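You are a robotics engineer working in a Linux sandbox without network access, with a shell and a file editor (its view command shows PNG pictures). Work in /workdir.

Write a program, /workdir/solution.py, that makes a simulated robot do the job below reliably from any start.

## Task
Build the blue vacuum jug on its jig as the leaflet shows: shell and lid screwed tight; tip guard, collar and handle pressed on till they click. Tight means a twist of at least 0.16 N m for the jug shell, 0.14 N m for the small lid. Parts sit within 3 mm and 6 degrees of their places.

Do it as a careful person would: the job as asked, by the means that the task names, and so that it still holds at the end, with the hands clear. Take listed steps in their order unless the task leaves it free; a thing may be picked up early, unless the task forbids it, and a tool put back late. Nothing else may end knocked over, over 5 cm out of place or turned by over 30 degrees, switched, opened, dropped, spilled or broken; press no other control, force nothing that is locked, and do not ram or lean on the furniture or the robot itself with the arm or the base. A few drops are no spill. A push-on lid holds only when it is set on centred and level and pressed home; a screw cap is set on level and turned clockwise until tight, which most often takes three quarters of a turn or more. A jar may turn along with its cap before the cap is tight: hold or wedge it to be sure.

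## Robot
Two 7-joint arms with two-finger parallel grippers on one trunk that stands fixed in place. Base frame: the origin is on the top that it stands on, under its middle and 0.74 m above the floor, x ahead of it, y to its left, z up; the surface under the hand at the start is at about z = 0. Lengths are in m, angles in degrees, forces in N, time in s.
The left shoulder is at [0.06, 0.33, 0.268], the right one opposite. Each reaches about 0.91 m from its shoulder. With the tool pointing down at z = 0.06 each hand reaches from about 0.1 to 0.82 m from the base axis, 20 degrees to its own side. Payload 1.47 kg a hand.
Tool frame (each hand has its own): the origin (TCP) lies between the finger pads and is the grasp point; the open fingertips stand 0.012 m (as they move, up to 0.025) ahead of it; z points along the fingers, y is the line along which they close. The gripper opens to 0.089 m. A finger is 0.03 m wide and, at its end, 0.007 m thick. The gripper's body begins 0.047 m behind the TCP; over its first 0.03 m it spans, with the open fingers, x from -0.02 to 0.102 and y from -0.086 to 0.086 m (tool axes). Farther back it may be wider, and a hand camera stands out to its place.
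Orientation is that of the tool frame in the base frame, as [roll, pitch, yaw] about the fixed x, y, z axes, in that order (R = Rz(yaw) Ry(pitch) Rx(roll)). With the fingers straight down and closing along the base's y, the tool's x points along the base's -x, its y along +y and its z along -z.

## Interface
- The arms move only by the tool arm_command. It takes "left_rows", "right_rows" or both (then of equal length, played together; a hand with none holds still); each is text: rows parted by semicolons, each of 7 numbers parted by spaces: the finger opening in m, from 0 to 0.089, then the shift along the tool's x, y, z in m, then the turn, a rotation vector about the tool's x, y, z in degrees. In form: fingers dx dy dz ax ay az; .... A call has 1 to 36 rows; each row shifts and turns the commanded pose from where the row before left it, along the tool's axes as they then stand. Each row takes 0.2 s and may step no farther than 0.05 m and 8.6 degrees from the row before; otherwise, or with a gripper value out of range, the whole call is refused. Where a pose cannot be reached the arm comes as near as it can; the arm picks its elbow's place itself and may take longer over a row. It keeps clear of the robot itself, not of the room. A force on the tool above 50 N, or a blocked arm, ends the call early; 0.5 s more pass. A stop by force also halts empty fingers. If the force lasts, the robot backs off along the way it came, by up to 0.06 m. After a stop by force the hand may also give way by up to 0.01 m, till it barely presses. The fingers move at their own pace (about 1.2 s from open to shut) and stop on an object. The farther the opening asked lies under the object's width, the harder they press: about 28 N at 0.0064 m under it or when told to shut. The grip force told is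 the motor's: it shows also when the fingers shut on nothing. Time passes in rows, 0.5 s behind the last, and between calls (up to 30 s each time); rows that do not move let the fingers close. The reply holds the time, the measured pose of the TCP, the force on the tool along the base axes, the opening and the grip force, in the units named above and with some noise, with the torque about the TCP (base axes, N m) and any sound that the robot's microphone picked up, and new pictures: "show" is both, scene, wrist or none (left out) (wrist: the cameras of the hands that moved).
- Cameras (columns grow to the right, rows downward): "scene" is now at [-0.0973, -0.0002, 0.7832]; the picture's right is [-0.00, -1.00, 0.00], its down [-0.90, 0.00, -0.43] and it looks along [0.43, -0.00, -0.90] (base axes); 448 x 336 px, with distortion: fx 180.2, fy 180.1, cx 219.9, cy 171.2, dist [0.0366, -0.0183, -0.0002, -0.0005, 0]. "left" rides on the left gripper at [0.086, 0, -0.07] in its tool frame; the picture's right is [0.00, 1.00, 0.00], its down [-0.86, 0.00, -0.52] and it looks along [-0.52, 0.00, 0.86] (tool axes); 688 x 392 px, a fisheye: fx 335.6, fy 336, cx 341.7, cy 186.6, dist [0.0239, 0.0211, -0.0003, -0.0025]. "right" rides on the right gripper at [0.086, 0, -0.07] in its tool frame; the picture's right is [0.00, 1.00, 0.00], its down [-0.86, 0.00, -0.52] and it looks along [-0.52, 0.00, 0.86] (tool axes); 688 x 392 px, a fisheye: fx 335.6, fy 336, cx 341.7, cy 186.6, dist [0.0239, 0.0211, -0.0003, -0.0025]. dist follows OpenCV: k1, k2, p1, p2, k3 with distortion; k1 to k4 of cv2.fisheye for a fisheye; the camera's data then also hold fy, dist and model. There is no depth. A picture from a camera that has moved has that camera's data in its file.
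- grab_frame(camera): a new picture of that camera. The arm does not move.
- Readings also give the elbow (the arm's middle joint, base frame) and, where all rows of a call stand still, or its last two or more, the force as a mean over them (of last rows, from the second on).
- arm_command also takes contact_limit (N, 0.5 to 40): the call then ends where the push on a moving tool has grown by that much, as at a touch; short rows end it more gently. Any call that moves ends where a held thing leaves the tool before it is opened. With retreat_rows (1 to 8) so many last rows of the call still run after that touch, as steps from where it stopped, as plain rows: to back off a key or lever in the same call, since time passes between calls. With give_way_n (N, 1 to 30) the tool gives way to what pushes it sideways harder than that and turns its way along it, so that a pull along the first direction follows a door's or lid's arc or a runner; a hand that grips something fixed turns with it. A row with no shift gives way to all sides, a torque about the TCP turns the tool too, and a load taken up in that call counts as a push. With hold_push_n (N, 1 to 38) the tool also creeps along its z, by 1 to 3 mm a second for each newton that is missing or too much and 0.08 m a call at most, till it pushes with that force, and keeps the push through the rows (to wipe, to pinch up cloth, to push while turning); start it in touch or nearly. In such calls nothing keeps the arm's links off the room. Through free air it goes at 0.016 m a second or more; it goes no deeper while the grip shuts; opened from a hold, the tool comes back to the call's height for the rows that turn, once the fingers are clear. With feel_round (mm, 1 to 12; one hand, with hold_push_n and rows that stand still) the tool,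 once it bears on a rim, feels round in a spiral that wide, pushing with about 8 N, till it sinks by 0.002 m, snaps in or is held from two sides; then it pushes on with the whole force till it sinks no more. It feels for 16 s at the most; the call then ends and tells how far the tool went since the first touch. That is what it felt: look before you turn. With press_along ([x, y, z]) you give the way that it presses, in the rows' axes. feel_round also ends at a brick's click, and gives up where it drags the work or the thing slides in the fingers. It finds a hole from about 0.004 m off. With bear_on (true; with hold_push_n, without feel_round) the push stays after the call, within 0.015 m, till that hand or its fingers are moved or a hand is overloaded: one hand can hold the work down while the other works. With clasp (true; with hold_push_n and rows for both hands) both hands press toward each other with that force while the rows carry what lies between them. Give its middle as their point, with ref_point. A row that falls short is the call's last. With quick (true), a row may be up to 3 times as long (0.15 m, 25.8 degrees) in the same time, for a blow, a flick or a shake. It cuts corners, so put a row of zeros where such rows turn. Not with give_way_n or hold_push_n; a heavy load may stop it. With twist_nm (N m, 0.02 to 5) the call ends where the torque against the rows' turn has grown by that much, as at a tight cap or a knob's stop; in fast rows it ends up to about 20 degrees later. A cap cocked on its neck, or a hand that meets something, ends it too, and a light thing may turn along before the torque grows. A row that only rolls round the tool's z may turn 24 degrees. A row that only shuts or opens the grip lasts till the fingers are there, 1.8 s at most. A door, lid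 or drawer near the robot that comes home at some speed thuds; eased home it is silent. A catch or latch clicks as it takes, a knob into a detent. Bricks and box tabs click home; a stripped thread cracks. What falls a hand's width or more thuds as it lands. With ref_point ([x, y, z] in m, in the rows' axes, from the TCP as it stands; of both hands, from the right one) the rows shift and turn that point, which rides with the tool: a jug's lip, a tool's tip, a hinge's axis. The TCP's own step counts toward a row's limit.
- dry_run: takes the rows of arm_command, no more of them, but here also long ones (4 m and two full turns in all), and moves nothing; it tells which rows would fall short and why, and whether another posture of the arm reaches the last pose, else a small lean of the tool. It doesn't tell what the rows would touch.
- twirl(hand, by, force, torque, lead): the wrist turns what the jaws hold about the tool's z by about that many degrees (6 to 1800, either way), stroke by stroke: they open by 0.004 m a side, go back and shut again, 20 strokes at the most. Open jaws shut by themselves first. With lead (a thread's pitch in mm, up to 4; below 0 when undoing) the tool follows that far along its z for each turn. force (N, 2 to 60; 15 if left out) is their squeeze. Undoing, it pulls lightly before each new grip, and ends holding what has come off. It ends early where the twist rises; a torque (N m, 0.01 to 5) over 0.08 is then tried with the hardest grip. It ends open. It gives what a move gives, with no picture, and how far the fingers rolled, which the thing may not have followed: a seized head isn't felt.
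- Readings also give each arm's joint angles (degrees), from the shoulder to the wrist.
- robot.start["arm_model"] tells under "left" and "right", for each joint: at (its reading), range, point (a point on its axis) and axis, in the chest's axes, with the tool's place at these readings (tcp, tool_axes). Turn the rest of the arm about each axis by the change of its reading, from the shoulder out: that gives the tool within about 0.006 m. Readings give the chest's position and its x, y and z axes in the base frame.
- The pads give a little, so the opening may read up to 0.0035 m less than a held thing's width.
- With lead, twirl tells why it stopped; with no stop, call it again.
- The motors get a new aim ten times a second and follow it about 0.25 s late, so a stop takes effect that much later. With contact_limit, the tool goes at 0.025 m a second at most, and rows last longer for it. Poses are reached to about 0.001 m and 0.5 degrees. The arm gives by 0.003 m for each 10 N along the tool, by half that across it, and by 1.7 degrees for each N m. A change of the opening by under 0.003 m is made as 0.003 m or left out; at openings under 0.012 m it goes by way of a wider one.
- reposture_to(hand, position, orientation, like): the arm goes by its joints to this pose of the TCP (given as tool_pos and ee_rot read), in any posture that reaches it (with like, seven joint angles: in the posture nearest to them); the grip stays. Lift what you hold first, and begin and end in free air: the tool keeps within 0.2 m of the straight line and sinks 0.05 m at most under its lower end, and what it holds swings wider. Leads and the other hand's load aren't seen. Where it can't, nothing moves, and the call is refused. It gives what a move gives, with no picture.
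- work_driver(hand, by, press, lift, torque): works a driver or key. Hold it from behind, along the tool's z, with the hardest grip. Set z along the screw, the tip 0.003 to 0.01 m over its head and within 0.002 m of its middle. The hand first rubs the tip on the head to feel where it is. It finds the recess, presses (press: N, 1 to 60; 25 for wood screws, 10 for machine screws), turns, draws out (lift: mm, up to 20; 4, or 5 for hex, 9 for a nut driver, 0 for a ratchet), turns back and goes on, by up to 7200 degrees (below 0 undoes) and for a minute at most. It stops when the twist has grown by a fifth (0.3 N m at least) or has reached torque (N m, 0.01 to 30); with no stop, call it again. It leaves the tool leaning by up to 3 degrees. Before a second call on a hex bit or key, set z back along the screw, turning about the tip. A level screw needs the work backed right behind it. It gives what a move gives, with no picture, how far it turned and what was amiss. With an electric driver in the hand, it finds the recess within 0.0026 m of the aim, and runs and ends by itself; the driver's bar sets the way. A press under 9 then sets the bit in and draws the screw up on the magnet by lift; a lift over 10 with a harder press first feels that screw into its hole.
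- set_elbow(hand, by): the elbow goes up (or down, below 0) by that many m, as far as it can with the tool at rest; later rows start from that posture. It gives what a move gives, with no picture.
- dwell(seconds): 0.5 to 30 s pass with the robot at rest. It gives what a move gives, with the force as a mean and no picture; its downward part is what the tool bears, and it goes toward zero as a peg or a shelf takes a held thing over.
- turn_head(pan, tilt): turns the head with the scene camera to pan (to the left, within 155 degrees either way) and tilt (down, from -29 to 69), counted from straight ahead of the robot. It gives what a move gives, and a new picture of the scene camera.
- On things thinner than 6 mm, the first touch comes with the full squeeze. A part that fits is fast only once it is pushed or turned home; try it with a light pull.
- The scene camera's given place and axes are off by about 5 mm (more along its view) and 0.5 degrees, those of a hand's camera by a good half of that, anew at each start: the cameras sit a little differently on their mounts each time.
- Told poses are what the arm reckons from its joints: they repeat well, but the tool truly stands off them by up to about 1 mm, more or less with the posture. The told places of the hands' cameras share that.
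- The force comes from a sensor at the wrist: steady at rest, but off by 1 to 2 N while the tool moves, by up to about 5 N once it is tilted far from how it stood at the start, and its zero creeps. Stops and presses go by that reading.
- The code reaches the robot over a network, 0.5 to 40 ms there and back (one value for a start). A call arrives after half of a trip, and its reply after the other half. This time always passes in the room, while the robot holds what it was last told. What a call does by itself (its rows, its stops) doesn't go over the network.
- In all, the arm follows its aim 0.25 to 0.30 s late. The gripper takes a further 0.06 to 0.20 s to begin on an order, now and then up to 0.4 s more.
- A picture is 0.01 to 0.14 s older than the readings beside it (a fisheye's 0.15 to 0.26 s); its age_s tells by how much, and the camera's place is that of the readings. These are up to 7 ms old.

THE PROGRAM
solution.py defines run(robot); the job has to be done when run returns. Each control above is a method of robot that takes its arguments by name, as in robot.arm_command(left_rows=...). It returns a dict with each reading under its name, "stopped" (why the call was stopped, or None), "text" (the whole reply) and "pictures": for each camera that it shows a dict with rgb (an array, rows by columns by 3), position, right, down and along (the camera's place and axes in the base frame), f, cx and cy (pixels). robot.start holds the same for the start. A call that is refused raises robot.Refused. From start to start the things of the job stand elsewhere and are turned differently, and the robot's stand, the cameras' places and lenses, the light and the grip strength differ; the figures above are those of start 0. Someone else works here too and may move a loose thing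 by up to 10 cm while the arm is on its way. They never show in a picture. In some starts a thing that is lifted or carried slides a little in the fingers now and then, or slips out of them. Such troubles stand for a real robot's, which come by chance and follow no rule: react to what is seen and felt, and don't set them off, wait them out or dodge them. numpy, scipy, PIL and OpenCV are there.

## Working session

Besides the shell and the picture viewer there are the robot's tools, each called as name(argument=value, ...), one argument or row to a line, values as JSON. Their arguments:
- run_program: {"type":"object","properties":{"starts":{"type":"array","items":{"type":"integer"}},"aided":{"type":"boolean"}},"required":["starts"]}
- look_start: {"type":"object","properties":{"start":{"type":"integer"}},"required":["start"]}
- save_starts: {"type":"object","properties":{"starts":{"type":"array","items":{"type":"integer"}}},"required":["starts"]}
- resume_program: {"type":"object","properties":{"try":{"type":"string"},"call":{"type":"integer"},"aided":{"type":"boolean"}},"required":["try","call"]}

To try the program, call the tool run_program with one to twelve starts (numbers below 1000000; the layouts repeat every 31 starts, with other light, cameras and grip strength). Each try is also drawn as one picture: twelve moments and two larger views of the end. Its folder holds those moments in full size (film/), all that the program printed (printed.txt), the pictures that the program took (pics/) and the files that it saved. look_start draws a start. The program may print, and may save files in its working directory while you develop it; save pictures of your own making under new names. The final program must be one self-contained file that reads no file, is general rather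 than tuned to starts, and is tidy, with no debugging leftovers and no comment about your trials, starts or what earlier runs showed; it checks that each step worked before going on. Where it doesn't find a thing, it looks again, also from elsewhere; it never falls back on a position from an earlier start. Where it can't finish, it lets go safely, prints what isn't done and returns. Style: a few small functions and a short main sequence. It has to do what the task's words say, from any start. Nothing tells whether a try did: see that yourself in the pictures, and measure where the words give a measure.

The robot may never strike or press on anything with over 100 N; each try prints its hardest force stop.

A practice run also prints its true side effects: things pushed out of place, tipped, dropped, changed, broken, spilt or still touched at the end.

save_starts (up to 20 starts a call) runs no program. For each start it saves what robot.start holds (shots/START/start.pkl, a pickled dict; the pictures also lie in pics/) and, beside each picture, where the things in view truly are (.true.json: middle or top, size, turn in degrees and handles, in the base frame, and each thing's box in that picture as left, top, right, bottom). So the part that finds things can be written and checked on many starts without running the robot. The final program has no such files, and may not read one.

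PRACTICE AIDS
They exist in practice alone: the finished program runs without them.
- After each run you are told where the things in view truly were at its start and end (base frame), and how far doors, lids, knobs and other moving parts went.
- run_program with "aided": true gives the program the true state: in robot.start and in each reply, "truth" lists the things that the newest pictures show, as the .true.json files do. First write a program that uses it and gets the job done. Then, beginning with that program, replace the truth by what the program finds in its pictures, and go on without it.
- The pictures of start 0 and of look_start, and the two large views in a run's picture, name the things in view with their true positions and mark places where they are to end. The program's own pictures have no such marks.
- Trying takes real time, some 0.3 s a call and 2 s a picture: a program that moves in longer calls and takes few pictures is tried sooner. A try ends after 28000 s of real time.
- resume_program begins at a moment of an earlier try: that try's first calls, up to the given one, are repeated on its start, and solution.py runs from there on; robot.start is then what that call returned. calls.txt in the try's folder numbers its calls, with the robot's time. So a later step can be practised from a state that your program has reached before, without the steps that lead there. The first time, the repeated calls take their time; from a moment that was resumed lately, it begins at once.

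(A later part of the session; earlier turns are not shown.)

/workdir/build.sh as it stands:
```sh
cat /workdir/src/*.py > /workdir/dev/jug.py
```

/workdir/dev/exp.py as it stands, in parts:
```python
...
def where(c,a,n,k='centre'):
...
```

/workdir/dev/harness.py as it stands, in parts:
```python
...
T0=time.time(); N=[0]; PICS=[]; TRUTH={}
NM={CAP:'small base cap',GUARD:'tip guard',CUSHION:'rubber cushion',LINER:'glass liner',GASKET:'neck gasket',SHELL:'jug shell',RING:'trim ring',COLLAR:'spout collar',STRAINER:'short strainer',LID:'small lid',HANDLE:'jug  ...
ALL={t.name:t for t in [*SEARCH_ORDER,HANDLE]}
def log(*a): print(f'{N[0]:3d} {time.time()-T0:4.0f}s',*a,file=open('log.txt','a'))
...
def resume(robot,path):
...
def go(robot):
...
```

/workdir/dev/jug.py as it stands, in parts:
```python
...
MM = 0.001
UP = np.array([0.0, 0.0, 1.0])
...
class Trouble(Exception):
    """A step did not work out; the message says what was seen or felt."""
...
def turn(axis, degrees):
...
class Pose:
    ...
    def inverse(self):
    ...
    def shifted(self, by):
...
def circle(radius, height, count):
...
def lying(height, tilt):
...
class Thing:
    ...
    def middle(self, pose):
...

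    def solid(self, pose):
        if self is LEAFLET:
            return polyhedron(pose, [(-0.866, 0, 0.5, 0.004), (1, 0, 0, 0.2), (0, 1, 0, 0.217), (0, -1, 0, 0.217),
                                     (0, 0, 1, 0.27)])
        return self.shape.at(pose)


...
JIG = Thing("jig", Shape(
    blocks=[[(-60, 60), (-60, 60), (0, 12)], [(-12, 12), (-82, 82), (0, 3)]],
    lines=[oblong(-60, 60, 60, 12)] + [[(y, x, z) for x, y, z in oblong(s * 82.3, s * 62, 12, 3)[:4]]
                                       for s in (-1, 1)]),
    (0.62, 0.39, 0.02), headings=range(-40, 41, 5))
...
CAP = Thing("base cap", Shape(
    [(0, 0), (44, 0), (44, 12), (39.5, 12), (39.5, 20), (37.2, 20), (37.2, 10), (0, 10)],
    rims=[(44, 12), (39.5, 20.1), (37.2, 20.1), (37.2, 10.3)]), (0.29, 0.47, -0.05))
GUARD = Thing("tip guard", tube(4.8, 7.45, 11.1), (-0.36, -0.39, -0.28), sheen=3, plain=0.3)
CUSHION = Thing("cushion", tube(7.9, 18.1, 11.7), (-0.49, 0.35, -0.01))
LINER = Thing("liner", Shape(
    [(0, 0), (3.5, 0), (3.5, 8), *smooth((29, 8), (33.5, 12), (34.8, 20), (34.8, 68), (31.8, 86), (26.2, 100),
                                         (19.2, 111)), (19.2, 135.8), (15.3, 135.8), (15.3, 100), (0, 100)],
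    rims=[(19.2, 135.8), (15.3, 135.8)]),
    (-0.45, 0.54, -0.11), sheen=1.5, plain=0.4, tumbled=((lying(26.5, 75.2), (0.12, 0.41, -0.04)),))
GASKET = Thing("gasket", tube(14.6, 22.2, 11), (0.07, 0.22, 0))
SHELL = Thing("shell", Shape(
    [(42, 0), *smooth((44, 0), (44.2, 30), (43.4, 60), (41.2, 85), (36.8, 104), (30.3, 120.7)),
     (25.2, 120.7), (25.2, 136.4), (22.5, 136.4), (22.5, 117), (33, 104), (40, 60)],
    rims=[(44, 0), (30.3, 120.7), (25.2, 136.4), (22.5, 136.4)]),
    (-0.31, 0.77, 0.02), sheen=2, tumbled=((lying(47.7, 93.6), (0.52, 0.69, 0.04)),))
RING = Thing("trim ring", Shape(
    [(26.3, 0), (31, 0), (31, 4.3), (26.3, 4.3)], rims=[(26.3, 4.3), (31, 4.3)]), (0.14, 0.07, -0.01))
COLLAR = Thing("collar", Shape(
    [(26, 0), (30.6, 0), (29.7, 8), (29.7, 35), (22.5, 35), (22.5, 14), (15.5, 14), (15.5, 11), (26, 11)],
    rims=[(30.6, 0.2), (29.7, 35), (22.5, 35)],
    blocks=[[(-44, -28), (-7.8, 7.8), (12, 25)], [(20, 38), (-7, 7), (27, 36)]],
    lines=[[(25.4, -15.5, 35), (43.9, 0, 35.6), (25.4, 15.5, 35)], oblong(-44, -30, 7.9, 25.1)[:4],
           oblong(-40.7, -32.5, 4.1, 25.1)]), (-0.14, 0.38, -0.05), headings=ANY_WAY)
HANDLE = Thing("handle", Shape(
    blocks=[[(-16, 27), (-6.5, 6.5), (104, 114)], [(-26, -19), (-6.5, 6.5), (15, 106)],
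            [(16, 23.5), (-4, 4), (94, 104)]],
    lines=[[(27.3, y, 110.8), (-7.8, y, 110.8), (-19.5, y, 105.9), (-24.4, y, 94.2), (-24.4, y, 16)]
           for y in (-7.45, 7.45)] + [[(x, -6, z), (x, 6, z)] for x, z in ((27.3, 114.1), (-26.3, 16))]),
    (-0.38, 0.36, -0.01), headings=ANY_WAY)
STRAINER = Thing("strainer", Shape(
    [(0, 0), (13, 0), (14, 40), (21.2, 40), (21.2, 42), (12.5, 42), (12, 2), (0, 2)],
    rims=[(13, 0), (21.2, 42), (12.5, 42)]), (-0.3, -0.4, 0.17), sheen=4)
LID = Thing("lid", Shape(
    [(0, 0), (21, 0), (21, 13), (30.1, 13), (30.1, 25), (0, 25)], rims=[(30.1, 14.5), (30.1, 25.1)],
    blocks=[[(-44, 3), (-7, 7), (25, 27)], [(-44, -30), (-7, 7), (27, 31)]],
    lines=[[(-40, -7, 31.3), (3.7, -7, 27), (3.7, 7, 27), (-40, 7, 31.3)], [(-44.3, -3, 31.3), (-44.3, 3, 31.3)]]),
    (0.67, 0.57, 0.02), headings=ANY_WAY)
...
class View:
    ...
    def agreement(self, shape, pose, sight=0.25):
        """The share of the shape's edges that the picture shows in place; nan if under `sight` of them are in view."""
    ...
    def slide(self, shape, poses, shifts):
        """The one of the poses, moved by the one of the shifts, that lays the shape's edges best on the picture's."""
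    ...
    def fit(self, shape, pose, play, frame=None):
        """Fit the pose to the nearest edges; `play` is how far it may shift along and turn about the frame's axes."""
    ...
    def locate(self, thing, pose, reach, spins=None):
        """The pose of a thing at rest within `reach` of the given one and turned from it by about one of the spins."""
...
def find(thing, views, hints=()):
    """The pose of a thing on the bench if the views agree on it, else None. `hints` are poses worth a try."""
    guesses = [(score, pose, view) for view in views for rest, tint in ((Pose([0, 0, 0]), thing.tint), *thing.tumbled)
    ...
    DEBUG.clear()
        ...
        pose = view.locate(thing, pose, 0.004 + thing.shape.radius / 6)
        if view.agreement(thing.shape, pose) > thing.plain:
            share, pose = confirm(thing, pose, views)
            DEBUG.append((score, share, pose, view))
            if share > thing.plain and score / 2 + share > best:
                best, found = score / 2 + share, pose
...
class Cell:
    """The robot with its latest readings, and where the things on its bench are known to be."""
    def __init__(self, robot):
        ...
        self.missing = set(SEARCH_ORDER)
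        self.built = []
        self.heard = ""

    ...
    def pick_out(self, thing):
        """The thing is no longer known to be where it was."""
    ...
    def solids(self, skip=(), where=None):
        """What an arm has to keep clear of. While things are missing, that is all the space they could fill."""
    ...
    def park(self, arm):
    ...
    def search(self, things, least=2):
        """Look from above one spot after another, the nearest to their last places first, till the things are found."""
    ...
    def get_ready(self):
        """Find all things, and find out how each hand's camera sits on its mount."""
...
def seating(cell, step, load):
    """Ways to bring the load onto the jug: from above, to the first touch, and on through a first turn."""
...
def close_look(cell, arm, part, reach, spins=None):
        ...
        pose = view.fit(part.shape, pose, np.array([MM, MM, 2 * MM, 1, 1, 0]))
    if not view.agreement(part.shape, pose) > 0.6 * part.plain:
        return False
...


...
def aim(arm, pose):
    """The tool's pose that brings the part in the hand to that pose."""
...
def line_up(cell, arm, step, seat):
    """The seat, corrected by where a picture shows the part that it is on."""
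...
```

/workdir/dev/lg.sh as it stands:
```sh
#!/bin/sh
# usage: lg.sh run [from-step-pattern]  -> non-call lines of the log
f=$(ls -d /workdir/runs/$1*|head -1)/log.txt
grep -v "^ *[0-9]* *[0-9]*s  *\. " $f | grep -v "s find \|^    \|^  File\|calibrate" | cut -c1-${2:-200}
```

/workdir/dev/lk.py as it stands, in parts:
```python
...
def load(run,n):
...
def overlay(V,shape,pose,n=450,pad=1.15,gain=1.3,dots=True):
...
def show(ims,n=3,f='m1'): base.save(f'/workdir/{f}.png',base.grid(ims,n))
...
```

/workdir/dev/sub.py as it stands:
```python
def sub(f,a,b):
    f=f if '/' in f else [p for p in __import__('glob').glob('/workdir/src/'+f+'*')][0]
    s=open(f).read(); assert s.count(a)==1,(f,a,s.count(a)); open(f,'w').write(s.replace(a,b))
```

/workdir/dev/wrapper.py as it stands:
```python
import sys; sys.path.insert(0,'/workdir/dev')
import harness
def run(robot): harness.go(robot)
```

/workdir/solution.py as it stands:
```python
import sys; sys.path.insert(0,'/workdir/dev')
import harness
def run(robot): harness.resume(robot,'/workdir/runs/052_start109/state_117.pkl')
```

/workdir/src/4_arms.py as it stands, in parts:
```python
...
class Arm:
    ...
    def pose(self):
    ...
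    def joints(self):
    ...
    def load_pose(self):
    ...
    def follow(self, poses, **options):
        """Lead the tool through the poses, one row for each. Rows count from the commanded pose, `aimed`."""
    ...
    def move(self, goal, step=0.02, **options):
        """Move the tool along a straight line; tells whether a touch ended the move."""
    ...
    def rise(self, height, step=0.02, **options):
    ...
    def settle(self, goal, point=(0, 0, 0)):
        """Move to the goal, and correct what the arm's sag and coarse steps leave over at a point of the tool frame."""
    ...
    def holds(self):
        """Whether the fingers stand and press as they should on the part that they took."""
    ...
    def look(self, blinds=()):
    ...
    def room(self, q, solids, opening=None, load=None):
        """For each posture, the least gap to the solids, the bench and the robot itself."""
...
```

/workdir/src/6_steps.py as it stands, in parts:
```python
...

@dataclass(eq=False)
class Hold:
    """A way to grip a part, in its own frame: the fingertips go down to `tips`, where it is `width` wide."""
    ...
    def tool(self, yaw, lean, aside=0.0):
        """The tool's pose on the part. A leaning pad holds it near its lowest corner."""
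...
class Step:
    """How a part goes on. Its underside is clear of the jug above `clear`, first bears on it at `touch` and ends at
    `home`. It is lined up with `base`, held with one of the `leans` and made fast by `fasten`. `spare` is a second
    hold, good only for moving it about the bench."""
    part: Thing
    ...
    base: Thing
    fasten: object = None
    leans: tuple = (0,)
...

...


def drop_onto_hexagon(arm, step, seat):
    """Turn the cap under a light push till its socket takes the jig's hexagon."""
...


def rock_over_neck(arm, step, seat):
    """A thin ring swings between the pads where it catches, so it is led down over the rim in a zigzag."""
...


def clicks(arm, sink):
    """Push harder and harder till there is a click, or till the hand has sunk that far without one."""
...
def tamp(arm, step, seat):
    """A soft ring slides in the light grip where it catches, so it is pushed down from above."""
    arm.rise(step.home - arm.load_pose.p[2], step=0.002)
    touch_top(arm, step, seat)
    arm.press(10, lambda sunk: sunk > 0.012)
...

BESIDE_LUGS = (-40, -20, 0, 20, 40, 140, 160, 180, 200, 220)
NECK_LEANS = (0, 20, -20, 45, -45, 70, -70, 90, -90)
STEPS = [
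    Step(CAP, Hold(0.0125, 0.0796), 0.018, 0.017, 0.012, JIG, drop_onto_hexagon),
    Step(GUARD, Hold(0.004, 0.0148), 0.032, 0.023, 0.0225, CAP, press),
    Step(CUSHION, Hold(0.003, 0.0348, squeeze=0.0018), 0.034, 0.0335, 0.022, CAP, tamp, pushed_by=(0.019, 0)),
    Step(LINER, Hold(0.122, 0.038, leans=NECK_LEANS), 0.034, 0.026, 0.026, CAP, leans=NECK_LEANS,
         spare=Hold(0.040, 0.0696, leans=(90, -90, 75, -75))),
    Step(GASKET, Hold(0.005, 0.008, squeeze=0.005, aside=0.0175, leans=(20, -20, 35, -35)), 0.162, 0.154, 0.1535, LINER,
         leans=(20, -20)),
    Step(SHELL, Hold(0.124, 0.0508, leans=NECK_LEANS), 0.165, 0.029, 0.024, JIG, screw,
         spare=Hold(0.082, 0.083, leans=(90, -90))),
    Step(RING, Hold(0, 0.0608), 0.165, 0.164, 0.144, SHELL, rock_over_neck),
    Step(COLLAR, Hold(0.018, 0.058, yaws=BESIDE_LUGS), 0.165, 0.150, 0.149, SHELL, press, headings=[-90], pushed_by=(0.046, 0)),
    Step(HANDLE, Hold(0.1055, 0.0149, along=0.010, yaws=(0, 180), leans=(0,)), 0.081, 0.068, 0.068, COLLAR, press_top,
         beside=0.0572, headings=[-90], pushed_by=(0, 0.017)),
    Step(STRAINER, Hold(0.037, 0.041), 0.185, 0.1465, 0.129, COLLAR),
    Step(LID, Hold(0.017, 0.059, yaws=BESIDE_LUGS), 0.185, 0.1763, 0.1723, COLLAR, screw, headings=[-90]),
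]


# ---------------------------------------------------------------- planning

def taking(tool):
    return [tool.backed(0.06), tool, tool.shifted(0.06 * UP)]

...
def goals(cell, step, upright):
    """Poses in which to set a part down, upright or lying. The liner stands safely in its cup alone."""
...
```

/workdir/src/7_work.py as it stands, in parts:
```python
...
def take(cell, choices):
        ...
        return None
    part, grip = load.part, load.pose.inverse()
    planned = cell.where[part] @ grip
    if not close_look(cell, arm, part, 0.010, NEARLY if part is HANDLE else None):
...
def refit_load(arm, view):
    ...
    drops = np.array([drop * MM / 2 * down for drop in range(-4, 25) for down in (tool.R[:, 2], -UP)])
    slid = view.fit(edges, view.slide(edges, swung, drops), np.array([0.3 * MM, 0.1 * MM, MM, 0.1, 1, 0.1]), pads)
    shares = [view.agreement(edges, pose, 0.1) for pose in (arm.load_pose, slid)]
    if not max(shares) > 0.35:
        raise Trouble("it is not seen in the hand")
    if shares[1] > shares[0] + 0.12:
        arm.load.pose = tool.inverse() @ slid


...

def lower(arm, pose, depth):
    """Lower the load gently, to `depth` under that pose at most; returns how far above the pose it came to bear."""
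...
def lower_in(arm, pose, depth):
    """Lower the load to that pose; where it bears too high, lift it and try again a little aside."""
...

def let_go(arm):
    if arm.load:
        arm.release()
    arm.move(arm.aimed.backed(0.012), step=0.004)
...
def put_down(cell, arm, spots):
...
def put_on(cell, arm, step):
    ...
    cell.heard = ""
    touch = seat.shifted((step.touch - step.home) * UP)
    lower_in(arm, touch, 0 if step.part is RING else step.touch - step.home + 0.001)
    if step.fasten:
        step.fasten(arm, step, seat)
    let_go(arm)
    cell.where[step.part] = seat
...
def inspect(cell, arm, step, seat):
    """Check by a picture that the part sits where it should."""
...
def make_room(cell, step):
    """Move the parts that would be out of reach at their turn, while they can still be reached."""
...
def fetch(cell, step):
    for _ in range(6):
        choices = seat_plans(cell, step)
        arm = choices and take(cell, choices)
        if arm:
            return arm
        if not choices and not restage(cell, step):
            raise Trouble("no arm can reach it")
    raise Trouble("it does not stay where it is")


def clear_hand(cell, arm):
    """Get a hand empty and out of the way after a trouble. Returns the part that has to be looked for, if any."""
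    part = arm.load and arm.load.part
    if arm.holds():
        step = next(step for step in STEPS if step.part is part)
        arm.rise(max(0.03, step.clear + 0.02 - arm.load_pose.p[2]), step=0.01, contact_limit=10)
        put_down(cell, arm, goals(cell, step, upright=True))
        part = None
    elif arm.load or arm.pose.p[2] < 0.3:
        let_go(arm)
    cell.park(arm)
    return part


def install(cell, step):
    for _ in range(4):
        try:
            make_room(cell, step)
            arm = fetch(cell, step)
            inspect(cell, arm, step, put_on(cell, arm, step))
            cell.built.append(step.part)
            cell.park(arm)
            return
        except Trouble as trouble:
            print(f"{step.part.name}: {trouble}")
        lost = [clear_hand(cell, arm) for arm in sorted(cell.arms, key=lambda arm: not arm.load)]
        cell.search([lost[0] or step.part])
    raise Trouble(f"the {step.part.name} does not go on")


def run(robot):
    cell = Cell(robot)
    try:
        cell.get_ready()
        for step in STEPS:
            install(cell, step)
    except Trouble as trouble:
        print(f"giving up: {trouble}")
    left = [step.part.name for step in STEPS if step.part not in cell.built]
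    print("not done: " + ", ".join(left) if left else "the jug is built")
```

View /workdir/runs/053_start109/film.png

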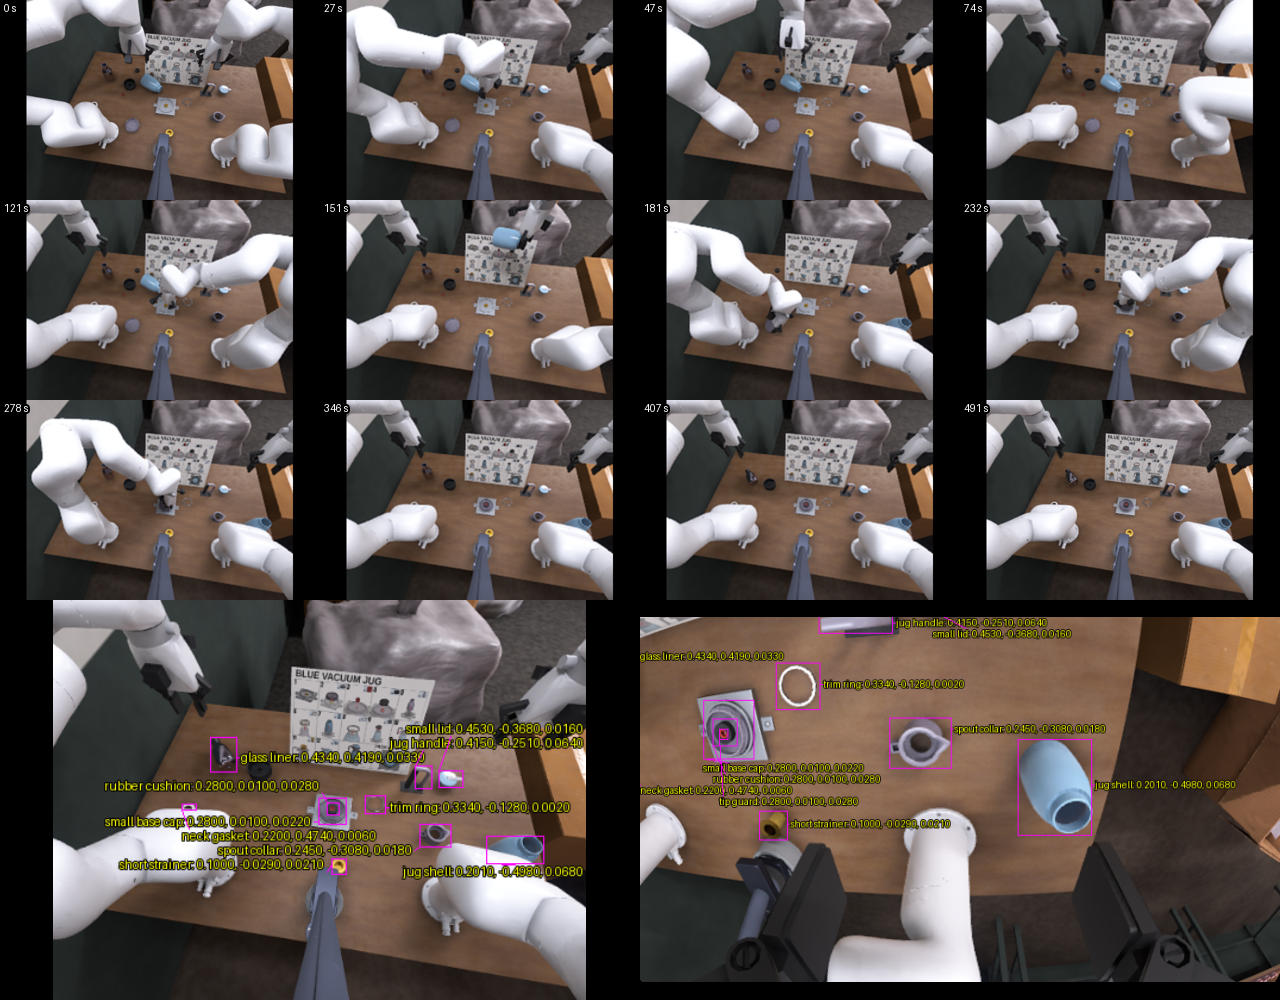

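```bash
cd /workdir/dev && grep -h "close_look liner\|find liner\|inspect liner" ../runs/0[45]*/log.txt | cut -c10-140 | head -40; python -c "
from lk import *
ims=[]
for n in (195,204,206,210,214,224):
    V=load('053',n); t=V.L['truth']['glass liner']; best=None
    rest=lying(35.9,92); 
    for yaw in (t['yaw']-90,):
        p=Pose(R=turn('z',yaw))@rest; p=p.shifted((np.array(t['centre'])-LINER.middle(p))*[1,1,0])
        q=V.locate(LINER,p,0.006); print(n,V.agreement(LINER.shape,p),V.agreement(LINER.shape,q),(LINER.middle(q)-t['centre'])*1000,q.yaw,yaw)
    ims.append(overlay(V,LINER.shape,q,400))
show(ims)
"
```

```text
 find liner n=4 [486.1 314.4   0. ] t0.0 y0.0 [(0.85, 0.66), (0.59, 0.46), (0.48, 0.39), (0.48, 0.0)]
 find liner n=4 [407.7 285.1   0. ] t0.0 y0.0 [(0.88, 0.75), (0.55, 0.37), (0.52, 0.35), (0.49, 0.39), (0.44, 0.34)]
 find liner n=4 [486.7 314.2  -0.1] t0.0 y0.0 [(0.83, 0.65), (0.62, 0.29), (0.48, 0.36), (0.48, 0.4), (0.47, 0.0), (0.45, 0.29)]
 find liner n=4 [407.8 285.2   0. ] t0.0 y0.0 [(0.89, 0.75), (0.54, 0.34), (0.52, 0.36), (0.5, 0.38), (0.43, 0.0)]
 close_look liner True [0.77] [484.9 310.9   0.1] t0.4 y0.0 | err [-0.  -0.5  0. ] truth t0 y-117.0
 close_look liner True [0.8] [483.8 310.1   0.5] t0.4 y-0.0 | err [-0.7 -0.9  0.4] truth t0 y-117.0
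 inspect liner [0.86] [ 1.1  1.2 -0.5] t0.2 y-0.0 | err [-0.1 -0.1 -0.6] truth t0 y-177.0
 find liner n=4 [414.7 488.2  -0.1] t0.0 y0.0 [(0.84, 0.71), (0.49, 0.47), (0.44, 0.42)]
 find liner n=4 [ 43.8 156.3  26.5] t75.2 y124.1 [(0.67, 0.51), (0.6, 0.43), (0.52, 0.51), (0.48, 0.37)]
 find liner n=4 [452.2 436.9  -0.2] t0.0 y0.0 [(0.89, 0.71), (0.42, 0.43)]
 find liner n=4 [354.6 659.4  -0.1] t0.0 y0.0 [(0.63, 0.74), (0.37, 0.48)]
 close_look liner True [0.33] [453.7 426.9  -0.8] t0.3 y-0.0 | err [21.7  4.5 33.1] truth t92 y125.0
 close_look liner False [0.12] [453.7 426.9  -0.8] t0.3 y-0.0 | err [21.7  4.5 33.1] truth t92 y125.0
 find liner n=2 [385.7 376.4  26.5] t75.2 y38.2 [(0.52, 0.44), (0.4, 0.47), (0.37, 0.42)]
 close_look liner True [0.36] [376.7 381.5  26.5] t75.2 y32.2 | err [ 0.3 -5.5  9.9] truth t92 y125.0
 close_look liner True [0.29] [375.6 381.   26.4] t75.2 y32.2 | err [-0.9 -6.   9.7] truth t92 y125.0
 find liner n=2 [385.7 374.1  26.5] t75.2 y36.3 [(0.56, 0.49), (0.36, 0.36), (0.36, 0.52)]
 close_look liner True [0.4] [381.1 380.   26.2] t75.2 y39.2 | err [-2.1  2.5 10.5] truth t92 y122.0
 close_look liner True [0.31] [381.5 376.5  26.1] t75.2 y42.9 | err [-4.4  2.2 10.4] truth t92 y122.0
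 close_look liner True [0.26] [384.3 375.2  25.9] t75.2 y42.9 | err [-1.6  0.9 10.2] truth t92 y122.0
 find liner n=2 [385.7 374.1  26.5] t75.2 y36.3 [(0.55, 0.5), (0.36, 0.41)]
 close_look liner True [0.36] [380.  361.2  26.5] t75.2 y43.1 | err [ -6.1 -13.   10.9] truth t92 y122.0
 close_look liner True [0.29] [377.1 374.6  26.4] t75.2 y37.5 | err [-4.9 -4.5 10.8] truth t92 y122.0
 close_look liner True [0.25] [382.4 378.   26.6] t75.2 y37.5 | err [ 0.5 -1.  10.9] truth t92 y122.0
 find liner n=2 [390.6 372.2  26.5] t75.2 y38.3 [(0.54, 0.47), (0.38, 0.0), (0.35, 0.48)]
195 0.30288461538461536 0.46190476190476193 [ 1.9344  2.6254 -0.551 ] -140.7314788472555 35.0
204 0.2972972972972973 0.39864864864864863 [ 3.7134 -1.0069 -0.4954] -148.53116225815666 35.0
206 0.319047619047619 0.5142857142857142 [-0.0435  1.3093 -0.4857] -139.4041962591228 35.0
210 0.25510204081632654 0.6938775510204082 [-1.1046 -0.4132 -0.4946] -140.0739001849669 35.0
214 0.2692307692307692 0.632183908045977 [-1.7282  1.5929 -0.0833] -141.83896045126602 35.0
224 0.15217391304347827 0.5510204081632653 [-0.8709 -1.8125  0.4883] -139.9926126036584 32.0
```

View /workdir/m1.png

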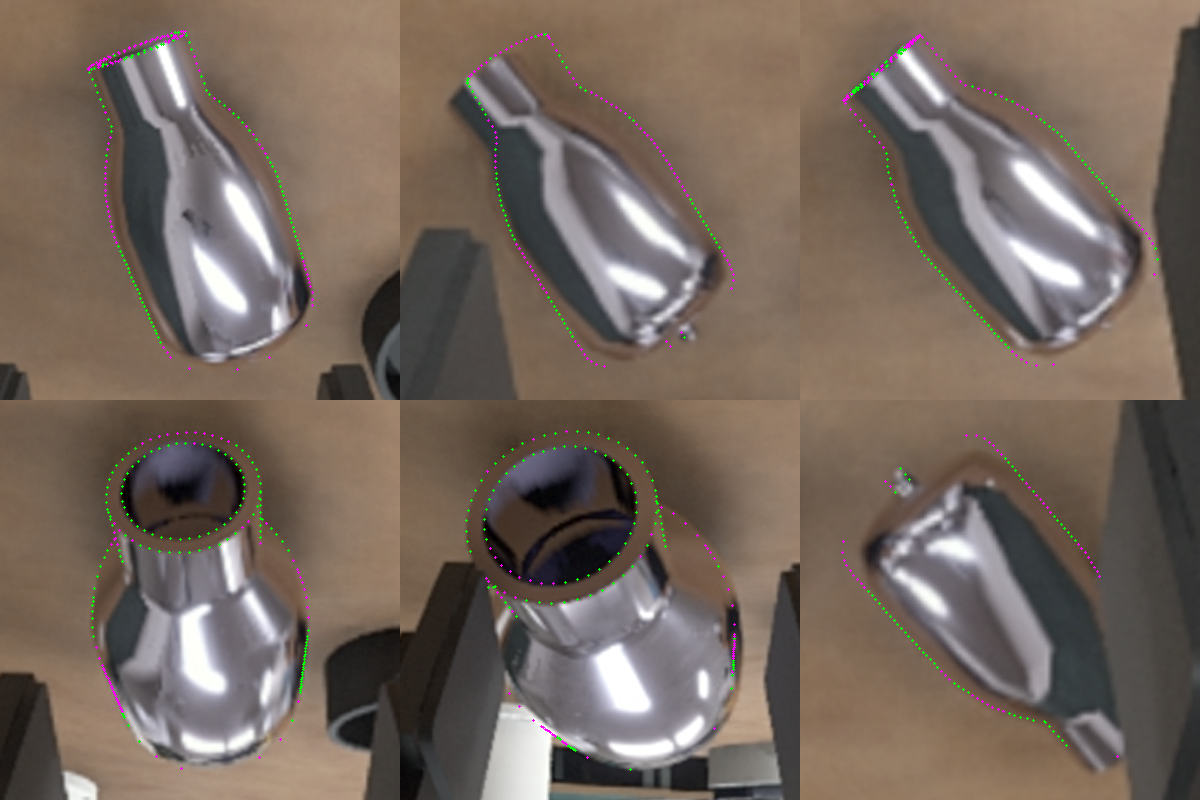

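```bash
cd /workdir/dev && cat > /tmp/e2.py <<'EOF'
import sys; sys.path.insert(0,'/workdir/dev')
from sub import sub
sub('2','''    (-0.45, 0.54, -0.11), sheen=1.5, plain=0.4, tumbled=((lying(26.5, 75.2), (0.12, 0.41, -0.04)),))''',
'''    (-0.45, 0.54, -0.11), sheen=1.5,
    tumbled=((lying(35.5, 92), (0.12, 0.41, -0.04)), (lying(26.5, 75.2), (0.12, 0.41, -0.04))))''')
sub('2','''    def solid(self, pose):''','''    def least(self, pose):
        return self.plain * (0.73 if pose.tilt > 45 else 1)

    def solid(self, pose):''')
sub('3','''        if view.agreement(thing.shape, pose) > thing.plain:''','''        if view.agreement(thing.shape, pose) > 0.8 * thing.least(pose):''')
sub('3','''            if share > thing.plain and''','''            if share > thing.least(pose) and''')
sub('7','> 0.6 * part.plain:','> 0.8 * part.least(pose):')
EOF
python /tmp/e2.py; cd ..; sh build.sh; cat > dev/x_cush.py <<'EOF'
import sys; sys.path.insert(0,'/workdir/dev')
import harness, jug
from harness import *
def stir(arm, depth, radius=1.5):
    c=arm.aimed
    poses=[c.shifted(radius*MM*np.array([math.cos(k*math.pi/3),math.sin(k*math.pi/3),0])-depth*(k+1)/35*UP) for k in range(35)]
    arm.follow(poses+[c.shifted(-depth*UP)])
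def tr(arm):
    arm.look(); t=TRUTH['rubber cushion']; c=TRUTH.get('small base cap',{}); return f"cush {t['centre']} t{t['tilt']} cap {c.get('centre')} t{c.get('tilt')} hand z {arm.load_pose.p[2]*1000:.1f} F {arm.force}"
def put_on(cell,arm,step):
    way = arm.go(seating(cell, step, arm.load), [JIG, *cell.built])
    seat = (way[1] @ arm.load.pose).shifted((step.home - step.touch) * UP)
    for off in [(1.5,0),(-1.5,0),(0,1.5),(0,-1.5),(1.5,1.5),(-2.5,0),(0,2.5)]:
        arm.move(aim(arm, seat.shifted((step.clear+0.015 - step.home) * UP)), step=0.01)
        seat = jug.line_up(cell, arm, step, seat)
        o=arm.pose.R@np.array([*off,0])*MM
        arm.settle(aim(arm, seat.shifted(o+(step.clear+0.003 - step.home) * UP)), arm.load.pose.p)
        arm.rise(step.touch-0.002-arm.load_pose.p[2],step=0.002,contact_limit=3)
        log('X',off,'first',tr(arm))
        stir(arm,0.005)
        log('X',off,'stirred',tr(arm))
        arm.move(arm.aimed.shifted(-o))
        arm.rise(0.008,step=0.002)
    raise SystemError
jug.put_on=put_on
def run(robot): harness.resume(robot,'/workdir/runs/053_start109/state_159.pkl')
EOF
printf "import sys; sys.path.insert(0,'/workdir/dev')\nfrom x_cush import run\n" > solution.py
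```

```text
(no output)
```

resume_program(
  try="053_start109",
  call=159,
  aided=true,
)

```text
start 109: the program ran to its end; ended at 429 s after 77 calls; force stops 0; side effects: asm cushion is still touched; picture: runs/054_start109/film.png
truly, at the start (base frame, m): small base cap middle [0.123, 0.197, 0.01], turned -125.0 degrees; rubber cushion middle [0.544, 0.259, 0.006], turned 118.0 degrees; glass liner middle [0.45, 0.437, 0.068], turned -162.0 degrees; neck gasket middle [0.22, 0.474, 0.006], turned 101.0 degrees; trim ring middle [0.334, -0.128, 0.002], turned 5.0 degrees; short strainer middle [0.1, -0.029, 0.021], turned 119.0 degrees; tip guard middle [0.325, 0.311, 0.006], turned -3.0 degrees; jug shell middle [0.412, 0.122, 0.042], turned -31.0 degrees; spout collar middle [0.245, -0.308, 0.018], turned -81.0 degrees; jug handle middle [0.415, -0.251, 0.064], turned 90.0 degrees; small lid middle [0.453, -0.368, 0.016], turned 89.0 degrees; leaflet middle [0.561, -0.024, 0.133], turned -91.0 degrees
truly, at the end (base frame, m): small base cap middle [0.28, 0.01, 0.022], turned -150.0 degrees; rubber cushion middle [0.281, 0.009, 0.043], turned 29.0 degrees; glass liner middle [0.45, 0.437, 0.068], turned -162.0 degrees; neck gasket middle [0.22, 0.474, 0.006], turned 101.0 degrees; trim ring middle [0.334, -0.128, 0.002], turned 5.0 degrees; short strainer middle [0.1, -0.029, 0.021], turned 119.0 degrees; jug shell middle [0.201, -0.498, 0.068], turned -81.0 degrees; spout collar middle [0.245, -0.308, 0.018], turned -81.0 degrees; jug handle middle [0.415, -0.251, 0.064], turned 90.0 degrees; small lid middle [0.453, -0.368, 0.016], turned 89.0 degrees; leaflet middle [0.561, -0.024, 0.133], turned -91.0 degrees
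EXC SystemError()
```

```bash
cd /workdir; sh dev/lg.sh 054 190
```

```text
159   62s === STEP cushion
159   66s take cushion left lean 0 [  9.  15.   0. 122.   0.  42.  49.]
162   72s close_look cushion True [0.9] [544.7 258.8  -0. ] t0.0 y0.0 | err [ 0.7 -0.2 -0.1] truth t0 y118.0
166   76s close_look cushion True [0.81] [544.5 258.7  -0. ] t0.0 y0.0 | err [ 0.5 -0.3 -0.1] truth t0 y118.0
175   90s refit cushion [0.39, 0.74] moved [ 0.1  0.1 -1. ] [-0.   2.1 -0. ] | err [-0.5 -0.1  0.7] truth t0 y28.0
175   90s line_up [0.79] [279.9  10.1  22. ] t0.0 y-89.9 shift [-0.4  1.3  0. ]
178   95s X (1.5, 0) first cush [0.281, 0.009, 0.038] t7 cap [0.28, 0.01, 0.022] t0 hand z 32.3 F [0.1 0.1 0.2]
180  112s X (1.5, 0) stirred cush [0.281, 0.009, 0.033] t9 cap [0.28, 0.009, 0.022] t0 hand z 27.4 F [0.3 0.  0.2]
184  119s refit cushion [0.36, 0.81] moved [-0.5 -0.  -0.1] [ 0.  -9.3 -0. ] | err [-0.4 -0.1  0.3] truth t9 y29.0
184  119s line_up [0.75] [279.5  10.7  22. ] t0.0 y-89.9 shift [-0.5  0.6  0. ]
187  124s X (-1.5, 0) first cush [0.279, 0.011, 0.038] t1 cap [0.28, 0.01, 0.022] t0 hand z 32.7 F [ 0.5 -1.2  2.6]
189  140s X (-1.5, 0) stirred cush [0.279, 0.011, 0.032] t5 cap [0.28, 0.01, 0.022] t0 hand z 27.0 F [ 2.9 -2.4  0.9]
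193  148s refit cushion [0.52, 0.79] moved [0.2 0.  0.2] [0.  4.6 0. ] | err [-0.3 -0.2  0. ] truth t5 y29.0
193  148s line_up [0.72] [279.5  10.4  22. ] t0.0 y-89.9 shift [ 0.1 -0.3  0. ]
196  153s X (0, 1.5) first cush [0.278, 0.01, 0.039] t0 cap [0.28, 0.01, 0.022] t0 hand z 33.3 F [0.5 0.4 0.8]
198  169s X (0, 1.5) stirred cush [0.279, 0.01, 0.034] t1 cap [0.279, 0.01, 0.022] t0 hand z 28.5 F [2.9 0.7 0.4]
202  175s refit cushion [0.73, 0.78] moved [0. 0. 0.] [0. 0. 0.] | err [ 0.  -0.5  0.4] truth t1 y29.0
202  176s line_up [0.73] [279.6  10.6  22. ] t0.0 y-89.9 shift [0.1 0.1 0. ]
205  181s X (0, -1.5) first cush [0.281, 0.012, 0.039] t1 cap [0.28, 0.01, 0.022] t0 hand z 33.2 F [0.3 0.2 0.6]
207  197s X (0, -1.5) stirred cush [0.28, 0.011, 0.034] t2 cap [0.28, 0.01, 0.022] t0 hand z 28.2 F [-0.5 -2.3  0.6]
211  204s refit cushion [0.66, 0.77] moved [0. 0. 0.] [0. 0. 0.] | err [ 0.3 -0.4  0.3] truth t1 y29.0
211  204s line_up [0.75] [279.7  10.6  22. ] t0.0 y-89.9 shift [ 0.1 -0.   0. ]
214  209s X (1.5, 1.5) first cush [0.279, 0.009, 0.039] t0 cap [0.28, 0.01, 0.022] t0 hand z 33.3 F [0.3 0.1 0.1]
216  225s X (1.5, 1.5) stirred cush [0.279, 0.009, 0.034] t1 cap [0.28, 0.009, 0.022] t0 hand z 28.1 F [0.7 0.7 0.4]
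220  232s refit cushion [0.67, 0.75] moved [0. 0. 0.] [0. 0. 0.] | err [-0.3 -0.3  0. ] truth t1 y29.0
220  232s line_up [0.78] [279.7  10.6  22. ] t0.0 y-89.9 shift [-0.   0.1  0. ]
223  237s X (-2.5, 0) first cush [0.278, 0.013, 0.039] t0 cap [0.28, 0.01, 0.022] t0 hand z 32.9 F [0.4 0.4 0.5]
225  256s X (-2.5, 0) stirred cush [0.278, 0.013, 0.037] t17 cap [0.28, 0.01, 0.022] t0 hand z 29.5 F [ 0.  -0.5  3.7]
229  263s refit cushion [0.19, 0.5] moved [ 1.  -0.  -2.3] [-0. 23.  0.] | err [ 0.5 -1.5  0.9] truth t18 y29.0
229  263s line_up [0.59] [281.9   7.9  22. ] t0.0 y-89.9 shift [ 2.2 -2.7  0. ]
232  269s X (0, 2.5) first cush [0.279, 0.007, 0.039] t5 cap [0.28, 0.01, 0.022] t0 hand z 33.9 F [0.5 0.3 0.7]
234  288s X (0, 2.5) stirred cush [0.28, 0.008, 0.037] t11 cap [0.28, 0.009, 0.022] t0 hand z 30.3 F [1.9 2.2 5.8]
236  292s Traceback (most recent call last):
SystemError

236  292s END
```

```bash
cd /workdir/dev && cat > /tmp/e3.py <<'EOF'
import sys,re; sys.path.insert(0,'/workdir/dev')
from sub import sub
s=open('/workdir/src/7_work.py').read()
a=s.index('def lower(arm'); b=s.index('def let_go')
low=s[a:b]; s=s[:a]+s[b:]; open('/workdir/src/7_work.py','w').write(s)
sub('6','def drop_onto_hexagon',low+'''def set_on(arm, step, seat):
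    lower_in(arm, seat.shifted((step.touch - step.home) * UP), step.touch - step.home + MM)


def stir_on(arm, step, seat):
    """A ring swings between the pads where it catches, so it is led down over the rim in small circles."""
    lower(arm, seat.shifted((step.touch - step.home) * UP), 0)
    centre, rounds = arm.aimed, np.tile(circle(1.5 * MM, 0, 6), (6, 1))[:35]
    arm.follow([centre.shifted(aside - 0.2 * MM * k * UP) for k, aside in enumerate([*rounds, np.zeros(3)])])
    lower(arm, seat, MM)


def drop_onto_hexagon''')
s=open('/workdir/src/6_steps.py').read()
a=s.index('def rock_over_neck'); b=s.index('def clicks')
s=s[:a]+s[b:]
a=s.index('STEPS = ['); b=s.index('# ---------------------------------------------------------------- planning')
s=s[:a]+'''STEPS = [
    Step(CAP, Hold(0.0125, 0.0796), 0.018, 0.017, 0.012, JIG, (set_on, drop_onto_hexagon)),
    Step(GUARD, Hold(0.004, 0.0148), 0.032, 0.023, 0.0225, CAP, (set_on, press)),
    Step(CUSHION, Hold(0.003, 0.0348, squeeze=0.0018), 0.034, 0.0345, 0.022, CAP, (stir_on, tamp),
         pushed_by=(0.019, 0)),
    Step(LINER, Hold(0.122, 0.038, leans=NECK_LEANS), 0.034, 0.026, 0.026, CAP, leans=NECK_LEANS,
         spare=Hold(0.040, 0.0696, leans=(90, -90, 75, -75))),
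    Step(GASKET, Hold(0.005, 0.008, squeeze=0.005, aside=0.0175, leans=(20, -20, 35, -35)), 0.162, 0.154, 0.1535,
         LINER, leans=(20, -20)),
    Step(SHELL, Hold(0.124, 0.0508, leans=NECK_LEANS), 0.165, 0.029, 0.024, JIG, (set_on, screw),
         spare=Hold(0.082, 0.083, leans=(90, -90))),
    Step(RING, Hold(0, 0.0608), 0.165, 0.163, 0.144, SHELL, (stir_on,)),
    Step(COLLAR, Hold(0.018, 0.058, yaws=BESIDE_LUGS), 0.165, 0.150, 0.149, SHELL, (set_on, press), headings=[-90],
         pushed_by=(0.046, 0)),
    Step(HANDLE, Hold(0.1055, 0.0149, along=0.010, yaws=(0, 180), leans=(0,)), 0.081, 0.068, 0.068, COLLAR,
         (set_on, press_top), beside=0.0572, headings=[-90], pushed_by=(0, 0.017)),
    Step(STRAINER, Hold(0.037, 0.041), 0.185, 0.1465, 0.129, COLLAR),
    Step(LID, Hold(0.017, 0.059, yaws=BESIDE_LUGS), 0.185, 0.1763, 0.1723, COLLAR, (set_on, screw), headings=[-90]),
]
STEP_OF = {step.part: step for step in STEPS}


'''+s[b:]
a=s.index('@dataclass(eq=False)\nclass Step'); b=s.index('def lower(arm')
st=s[a:b]; s=s[:a]+s[b:]
st=st.replace('fasten: object = None','actions: tuple = (set_on,)').replace('''held with one of the `leans` and made fast by `fasten`. `spare` is a second
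    hold, good only for moving it about the bench."""''','''held with one of the `leans` and brought home by the `actions`. `spare` is
    a second hold, good only for moving it about the bench. `pushed_by` is the opening of the fingers that push on its
    top, and where along it they do."""''')
s=s.replace('BESIDE_LUGS = (',st+'BESIDE_LUGS = (')
open('/workdir/src/6_steps.py','w').write(s)
sub('6','''    """A soft ring slides in the light grip where it catches, so it is pushed down from above."""
    arm.rise(step.home - arm.load_pose.p[2], step=0.002)
''','''    """A soft ring slides in the light grip where it drags, so it is pushed down from above."""
''')
sub('7','''    touch = seat.shifted((step.touch - step.home) * UP)
    lower_in(arm, touch, 0 if step.part is RING else step.touch - step.home + 0.001)
    if step.fasten:
        step.fasten(arm, step, seat)
''','''    for action in step.actions:
        action(arm, step, seat)
''')
sub('7','''    slid = view.fit(edges, view.slide(edges, swung, drops), np.array([0.3 * MM, 0.1 * MM, MM, 0.1, 1, 0.1]), pads)
    shares = [view.agreement(edges, pose, 0.1) for pose in (arm.load_pose, slid)]
    if not max(shares) > 0.35:
        raise Trouble("it is not seen in the hand")
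    if shares[1] > shares[0] + 0.12:
        arm.load.pose = tool.inverse() @ slid
''','''    play = np.array([0.3 * MM, 0.3 * MM, MM, 0.1, 0.1, 0.1])
    poses = [arm.load_pose, view.fit(edges, arm.load_pose, play, pads),
             view.fit(edges, view.slide(edges, swung, drops), play + [0, 0, 0, 0, 1, 0], pads)]
    shares = np.nan_to_num([view.agreement(edges, pose, 0.1) for pose in poses])
    if max(shares) < 0.35:
        raise Trouble("it is not seen in the hand")
    arm.load.pose = tool.inverse() @ poses[np.argmax(shares > max(shares) - 0.12)]
''')
s=open('/workdir/src/7_work.py').read()
a=s.index('def clear_hand'); 
s=s[:a]+'''def clear_hand(cell, arm):
    """Get a hand empty and out of the way after a trouble."""
    if arm.holds():
        step = STEP_OF[arm.load.part]
        arm.rise(max(0.03, step.clear + 0.02 - arm.load_pose.p[2]), step=0.01, contact_limit=10)
        put_down(cell, arm, goals(cell, step, upright=True))
    elif arm.load:
        cell.last[arm.load.part] = arm.load_pose
    if arm.load or arm.pose.p[2] < 0.3:
        let_go(arm)
    cell.park(arm)


def recover(cell):
    """Clear both hands, and find the parts whose places are in doubt."""
    cell.pick_out(cell.in_work)
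    for arm in sorted(cell.arms, key=lambda arm: not arm.load):
        clear_hand(cell, arm)
    for step in STEPS:
        if step.part not in cell.where:
            cell.search([step.part])


def install(cell, step):
    for attempt in range(6):
        try:
            if attempt:
                recover(cell)
            make_room(cell, step)
            arm = fetch(cell, step)
            inspect(cell, arm, step, put_on(cell, arm, step))
            cell.built.append(step.part)
            cell.in_work = None
            return
        except Trouble as trouble:
            print(f"{(cell.in_work or step.part).name}: {trouble}")
    raise Trouble(f"the {step.part.name} does not go on")


def stand_down(cell):
    """Leave both hands empty and clear of the work."""
    for arm in sorted(cell.arms, key=lambda arm: not arm.load):
        try:
            clear_hand(cell, arm)
        except Trouble as trouble:
            print(f"the {arm.side} hand is not clear: {trouble}")


def run(robot):
    cell = Cell(robot)
    try:
        cell.get_ready()
        for step in STEPS:
            install(cell, step)
    except Trouble as trouble:
        print(f"giving up: {trouble}")
    stand_down(cell)
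    left = [step.part.name for step in STEPS if step.part not in cell.built]
    print("not done: " + ", ".join(left) if left else "the jug is built")
'''
open('/workdir/src/7_work.py','w').write(s)
sub('7','''            cell.in_work = None
            return
''','''            cell.in_work = None
            return cell.park(arm)
''')
sub('7','''    for attempt in range(6):
        try:
            if attempt:
                recover(cell)
            make_room(cell, step)
            arm = fetch(cell, step)
            inspect(cell, arm, step, put_on(cell, arm, step))
            cell.built.append(step.part)
            cell.in_work = None
            return cell.park(arm)
''','''    for _ in range(6):
        try:
            tidy_up(cell)
            make_room(cell, step)
            arm = fetch(cell, step)
            inspect(cell, arm, step, put_on(cell, arm, step))
            cell.built.append(step.part)
            cell.in_work = None
            return
''')
sub('7','def recover(cell):','def tidy_up(cell):')
sub('7','''    part, grip = load.part, load.pose.inverse()
''','''    part, grip, cell.in_work = load.part, load.pose.inverse(), load.part
''')
sub('7','''    let_go(arm)
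    cell.where[part] = spot
''','''    cell.where[part], cell.in_work = spot, None
    let_go(arm)
''')
sub('7','''    if arm.load or arm.pose.p[2] < 0.3:
        let_go(arm)
    cell.park(arm)''','''    if arm.load or arm.room(arm.joints[None], cell.solids())[0] < 0.02:
        let_go(arm)
    cell.park(arm)''')
sub('5','''        self.built = []
''','''        self.built, self.in_work = [], None
''')
sub('7','''    """Clear both hands, and find the parts whose places are in doubt."""
    cell.pick_out(cell.in_work)
    for arm in sorted(cell.arms, key=lambda arm: not arm.load):
        clear_hand(cell, arm)
''','''    """Clear both hands, and find the parts whose places are in doubt."""
    for arm in sorted(cell.arms, key=lambda arm: not arm.load):
        clear_hand(cell, arm)
    cell.pick_out(cell.in_work)
''')
EOF
python /tmp/e3.py; cd ..; sh build.sh; python -c "
import sys; sys.path.insert(0,'dev'); import harness"; sed -n '/^def clear_hand/,/^def stand_down/p' src/7_work.py
```

```text
def clear_hand(cell, arm):
    """Get a hand empty and out of the way after a trouble."""
    if arm.holds():
        step = STEP_OF[arm.load.part]
        arm.rise(max(0.03, step.clear + 0.02 - arm.load_pose.p[2]), step=0.01, contact_limit=10)
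        put_down(cell, arm, goals(cell, step, upright=True))
    elif arm.load:
        cell.last[arm.load.part] = arm.load_pose
    if arm.load or arm.room(arm.joints[None], cell.solids())[0] < 0.02:
        let_go(arm)
    cell.park(arm)


def tidy_up(cell):
    """Clear both hands, and find the parts whose places are in doubt."""
    for arm in sorted(cell.arms, key=lambda arm: not arm.load):
        clear_hand(cell, arm)
    cell.pick_out(cell.in_work)
    for step in STEPS:
        if step.part not in cell.where:
            cell.search([step.part])


def install(cell, step):
    for _ in range(6):
        try:
            tidy_up(cell)
            make_room(cell, step)
            arm = fetch(cell, step)
            inspect(cell, arm, step, put_on(cell, arm, step))
            cell.built.append(step.part)
            cell.in_work = None
            return
        except Trouble as trouble:
            print(f"{(cell.in_work or step.part).name}: {trouble}")
    raise Trouble(f"the {step.part.name} does not go on")


def stand_down(cell):
```

```bash
cd /workdir; cp dev/wrapper.py solution.py
```

```text
(no output)
```

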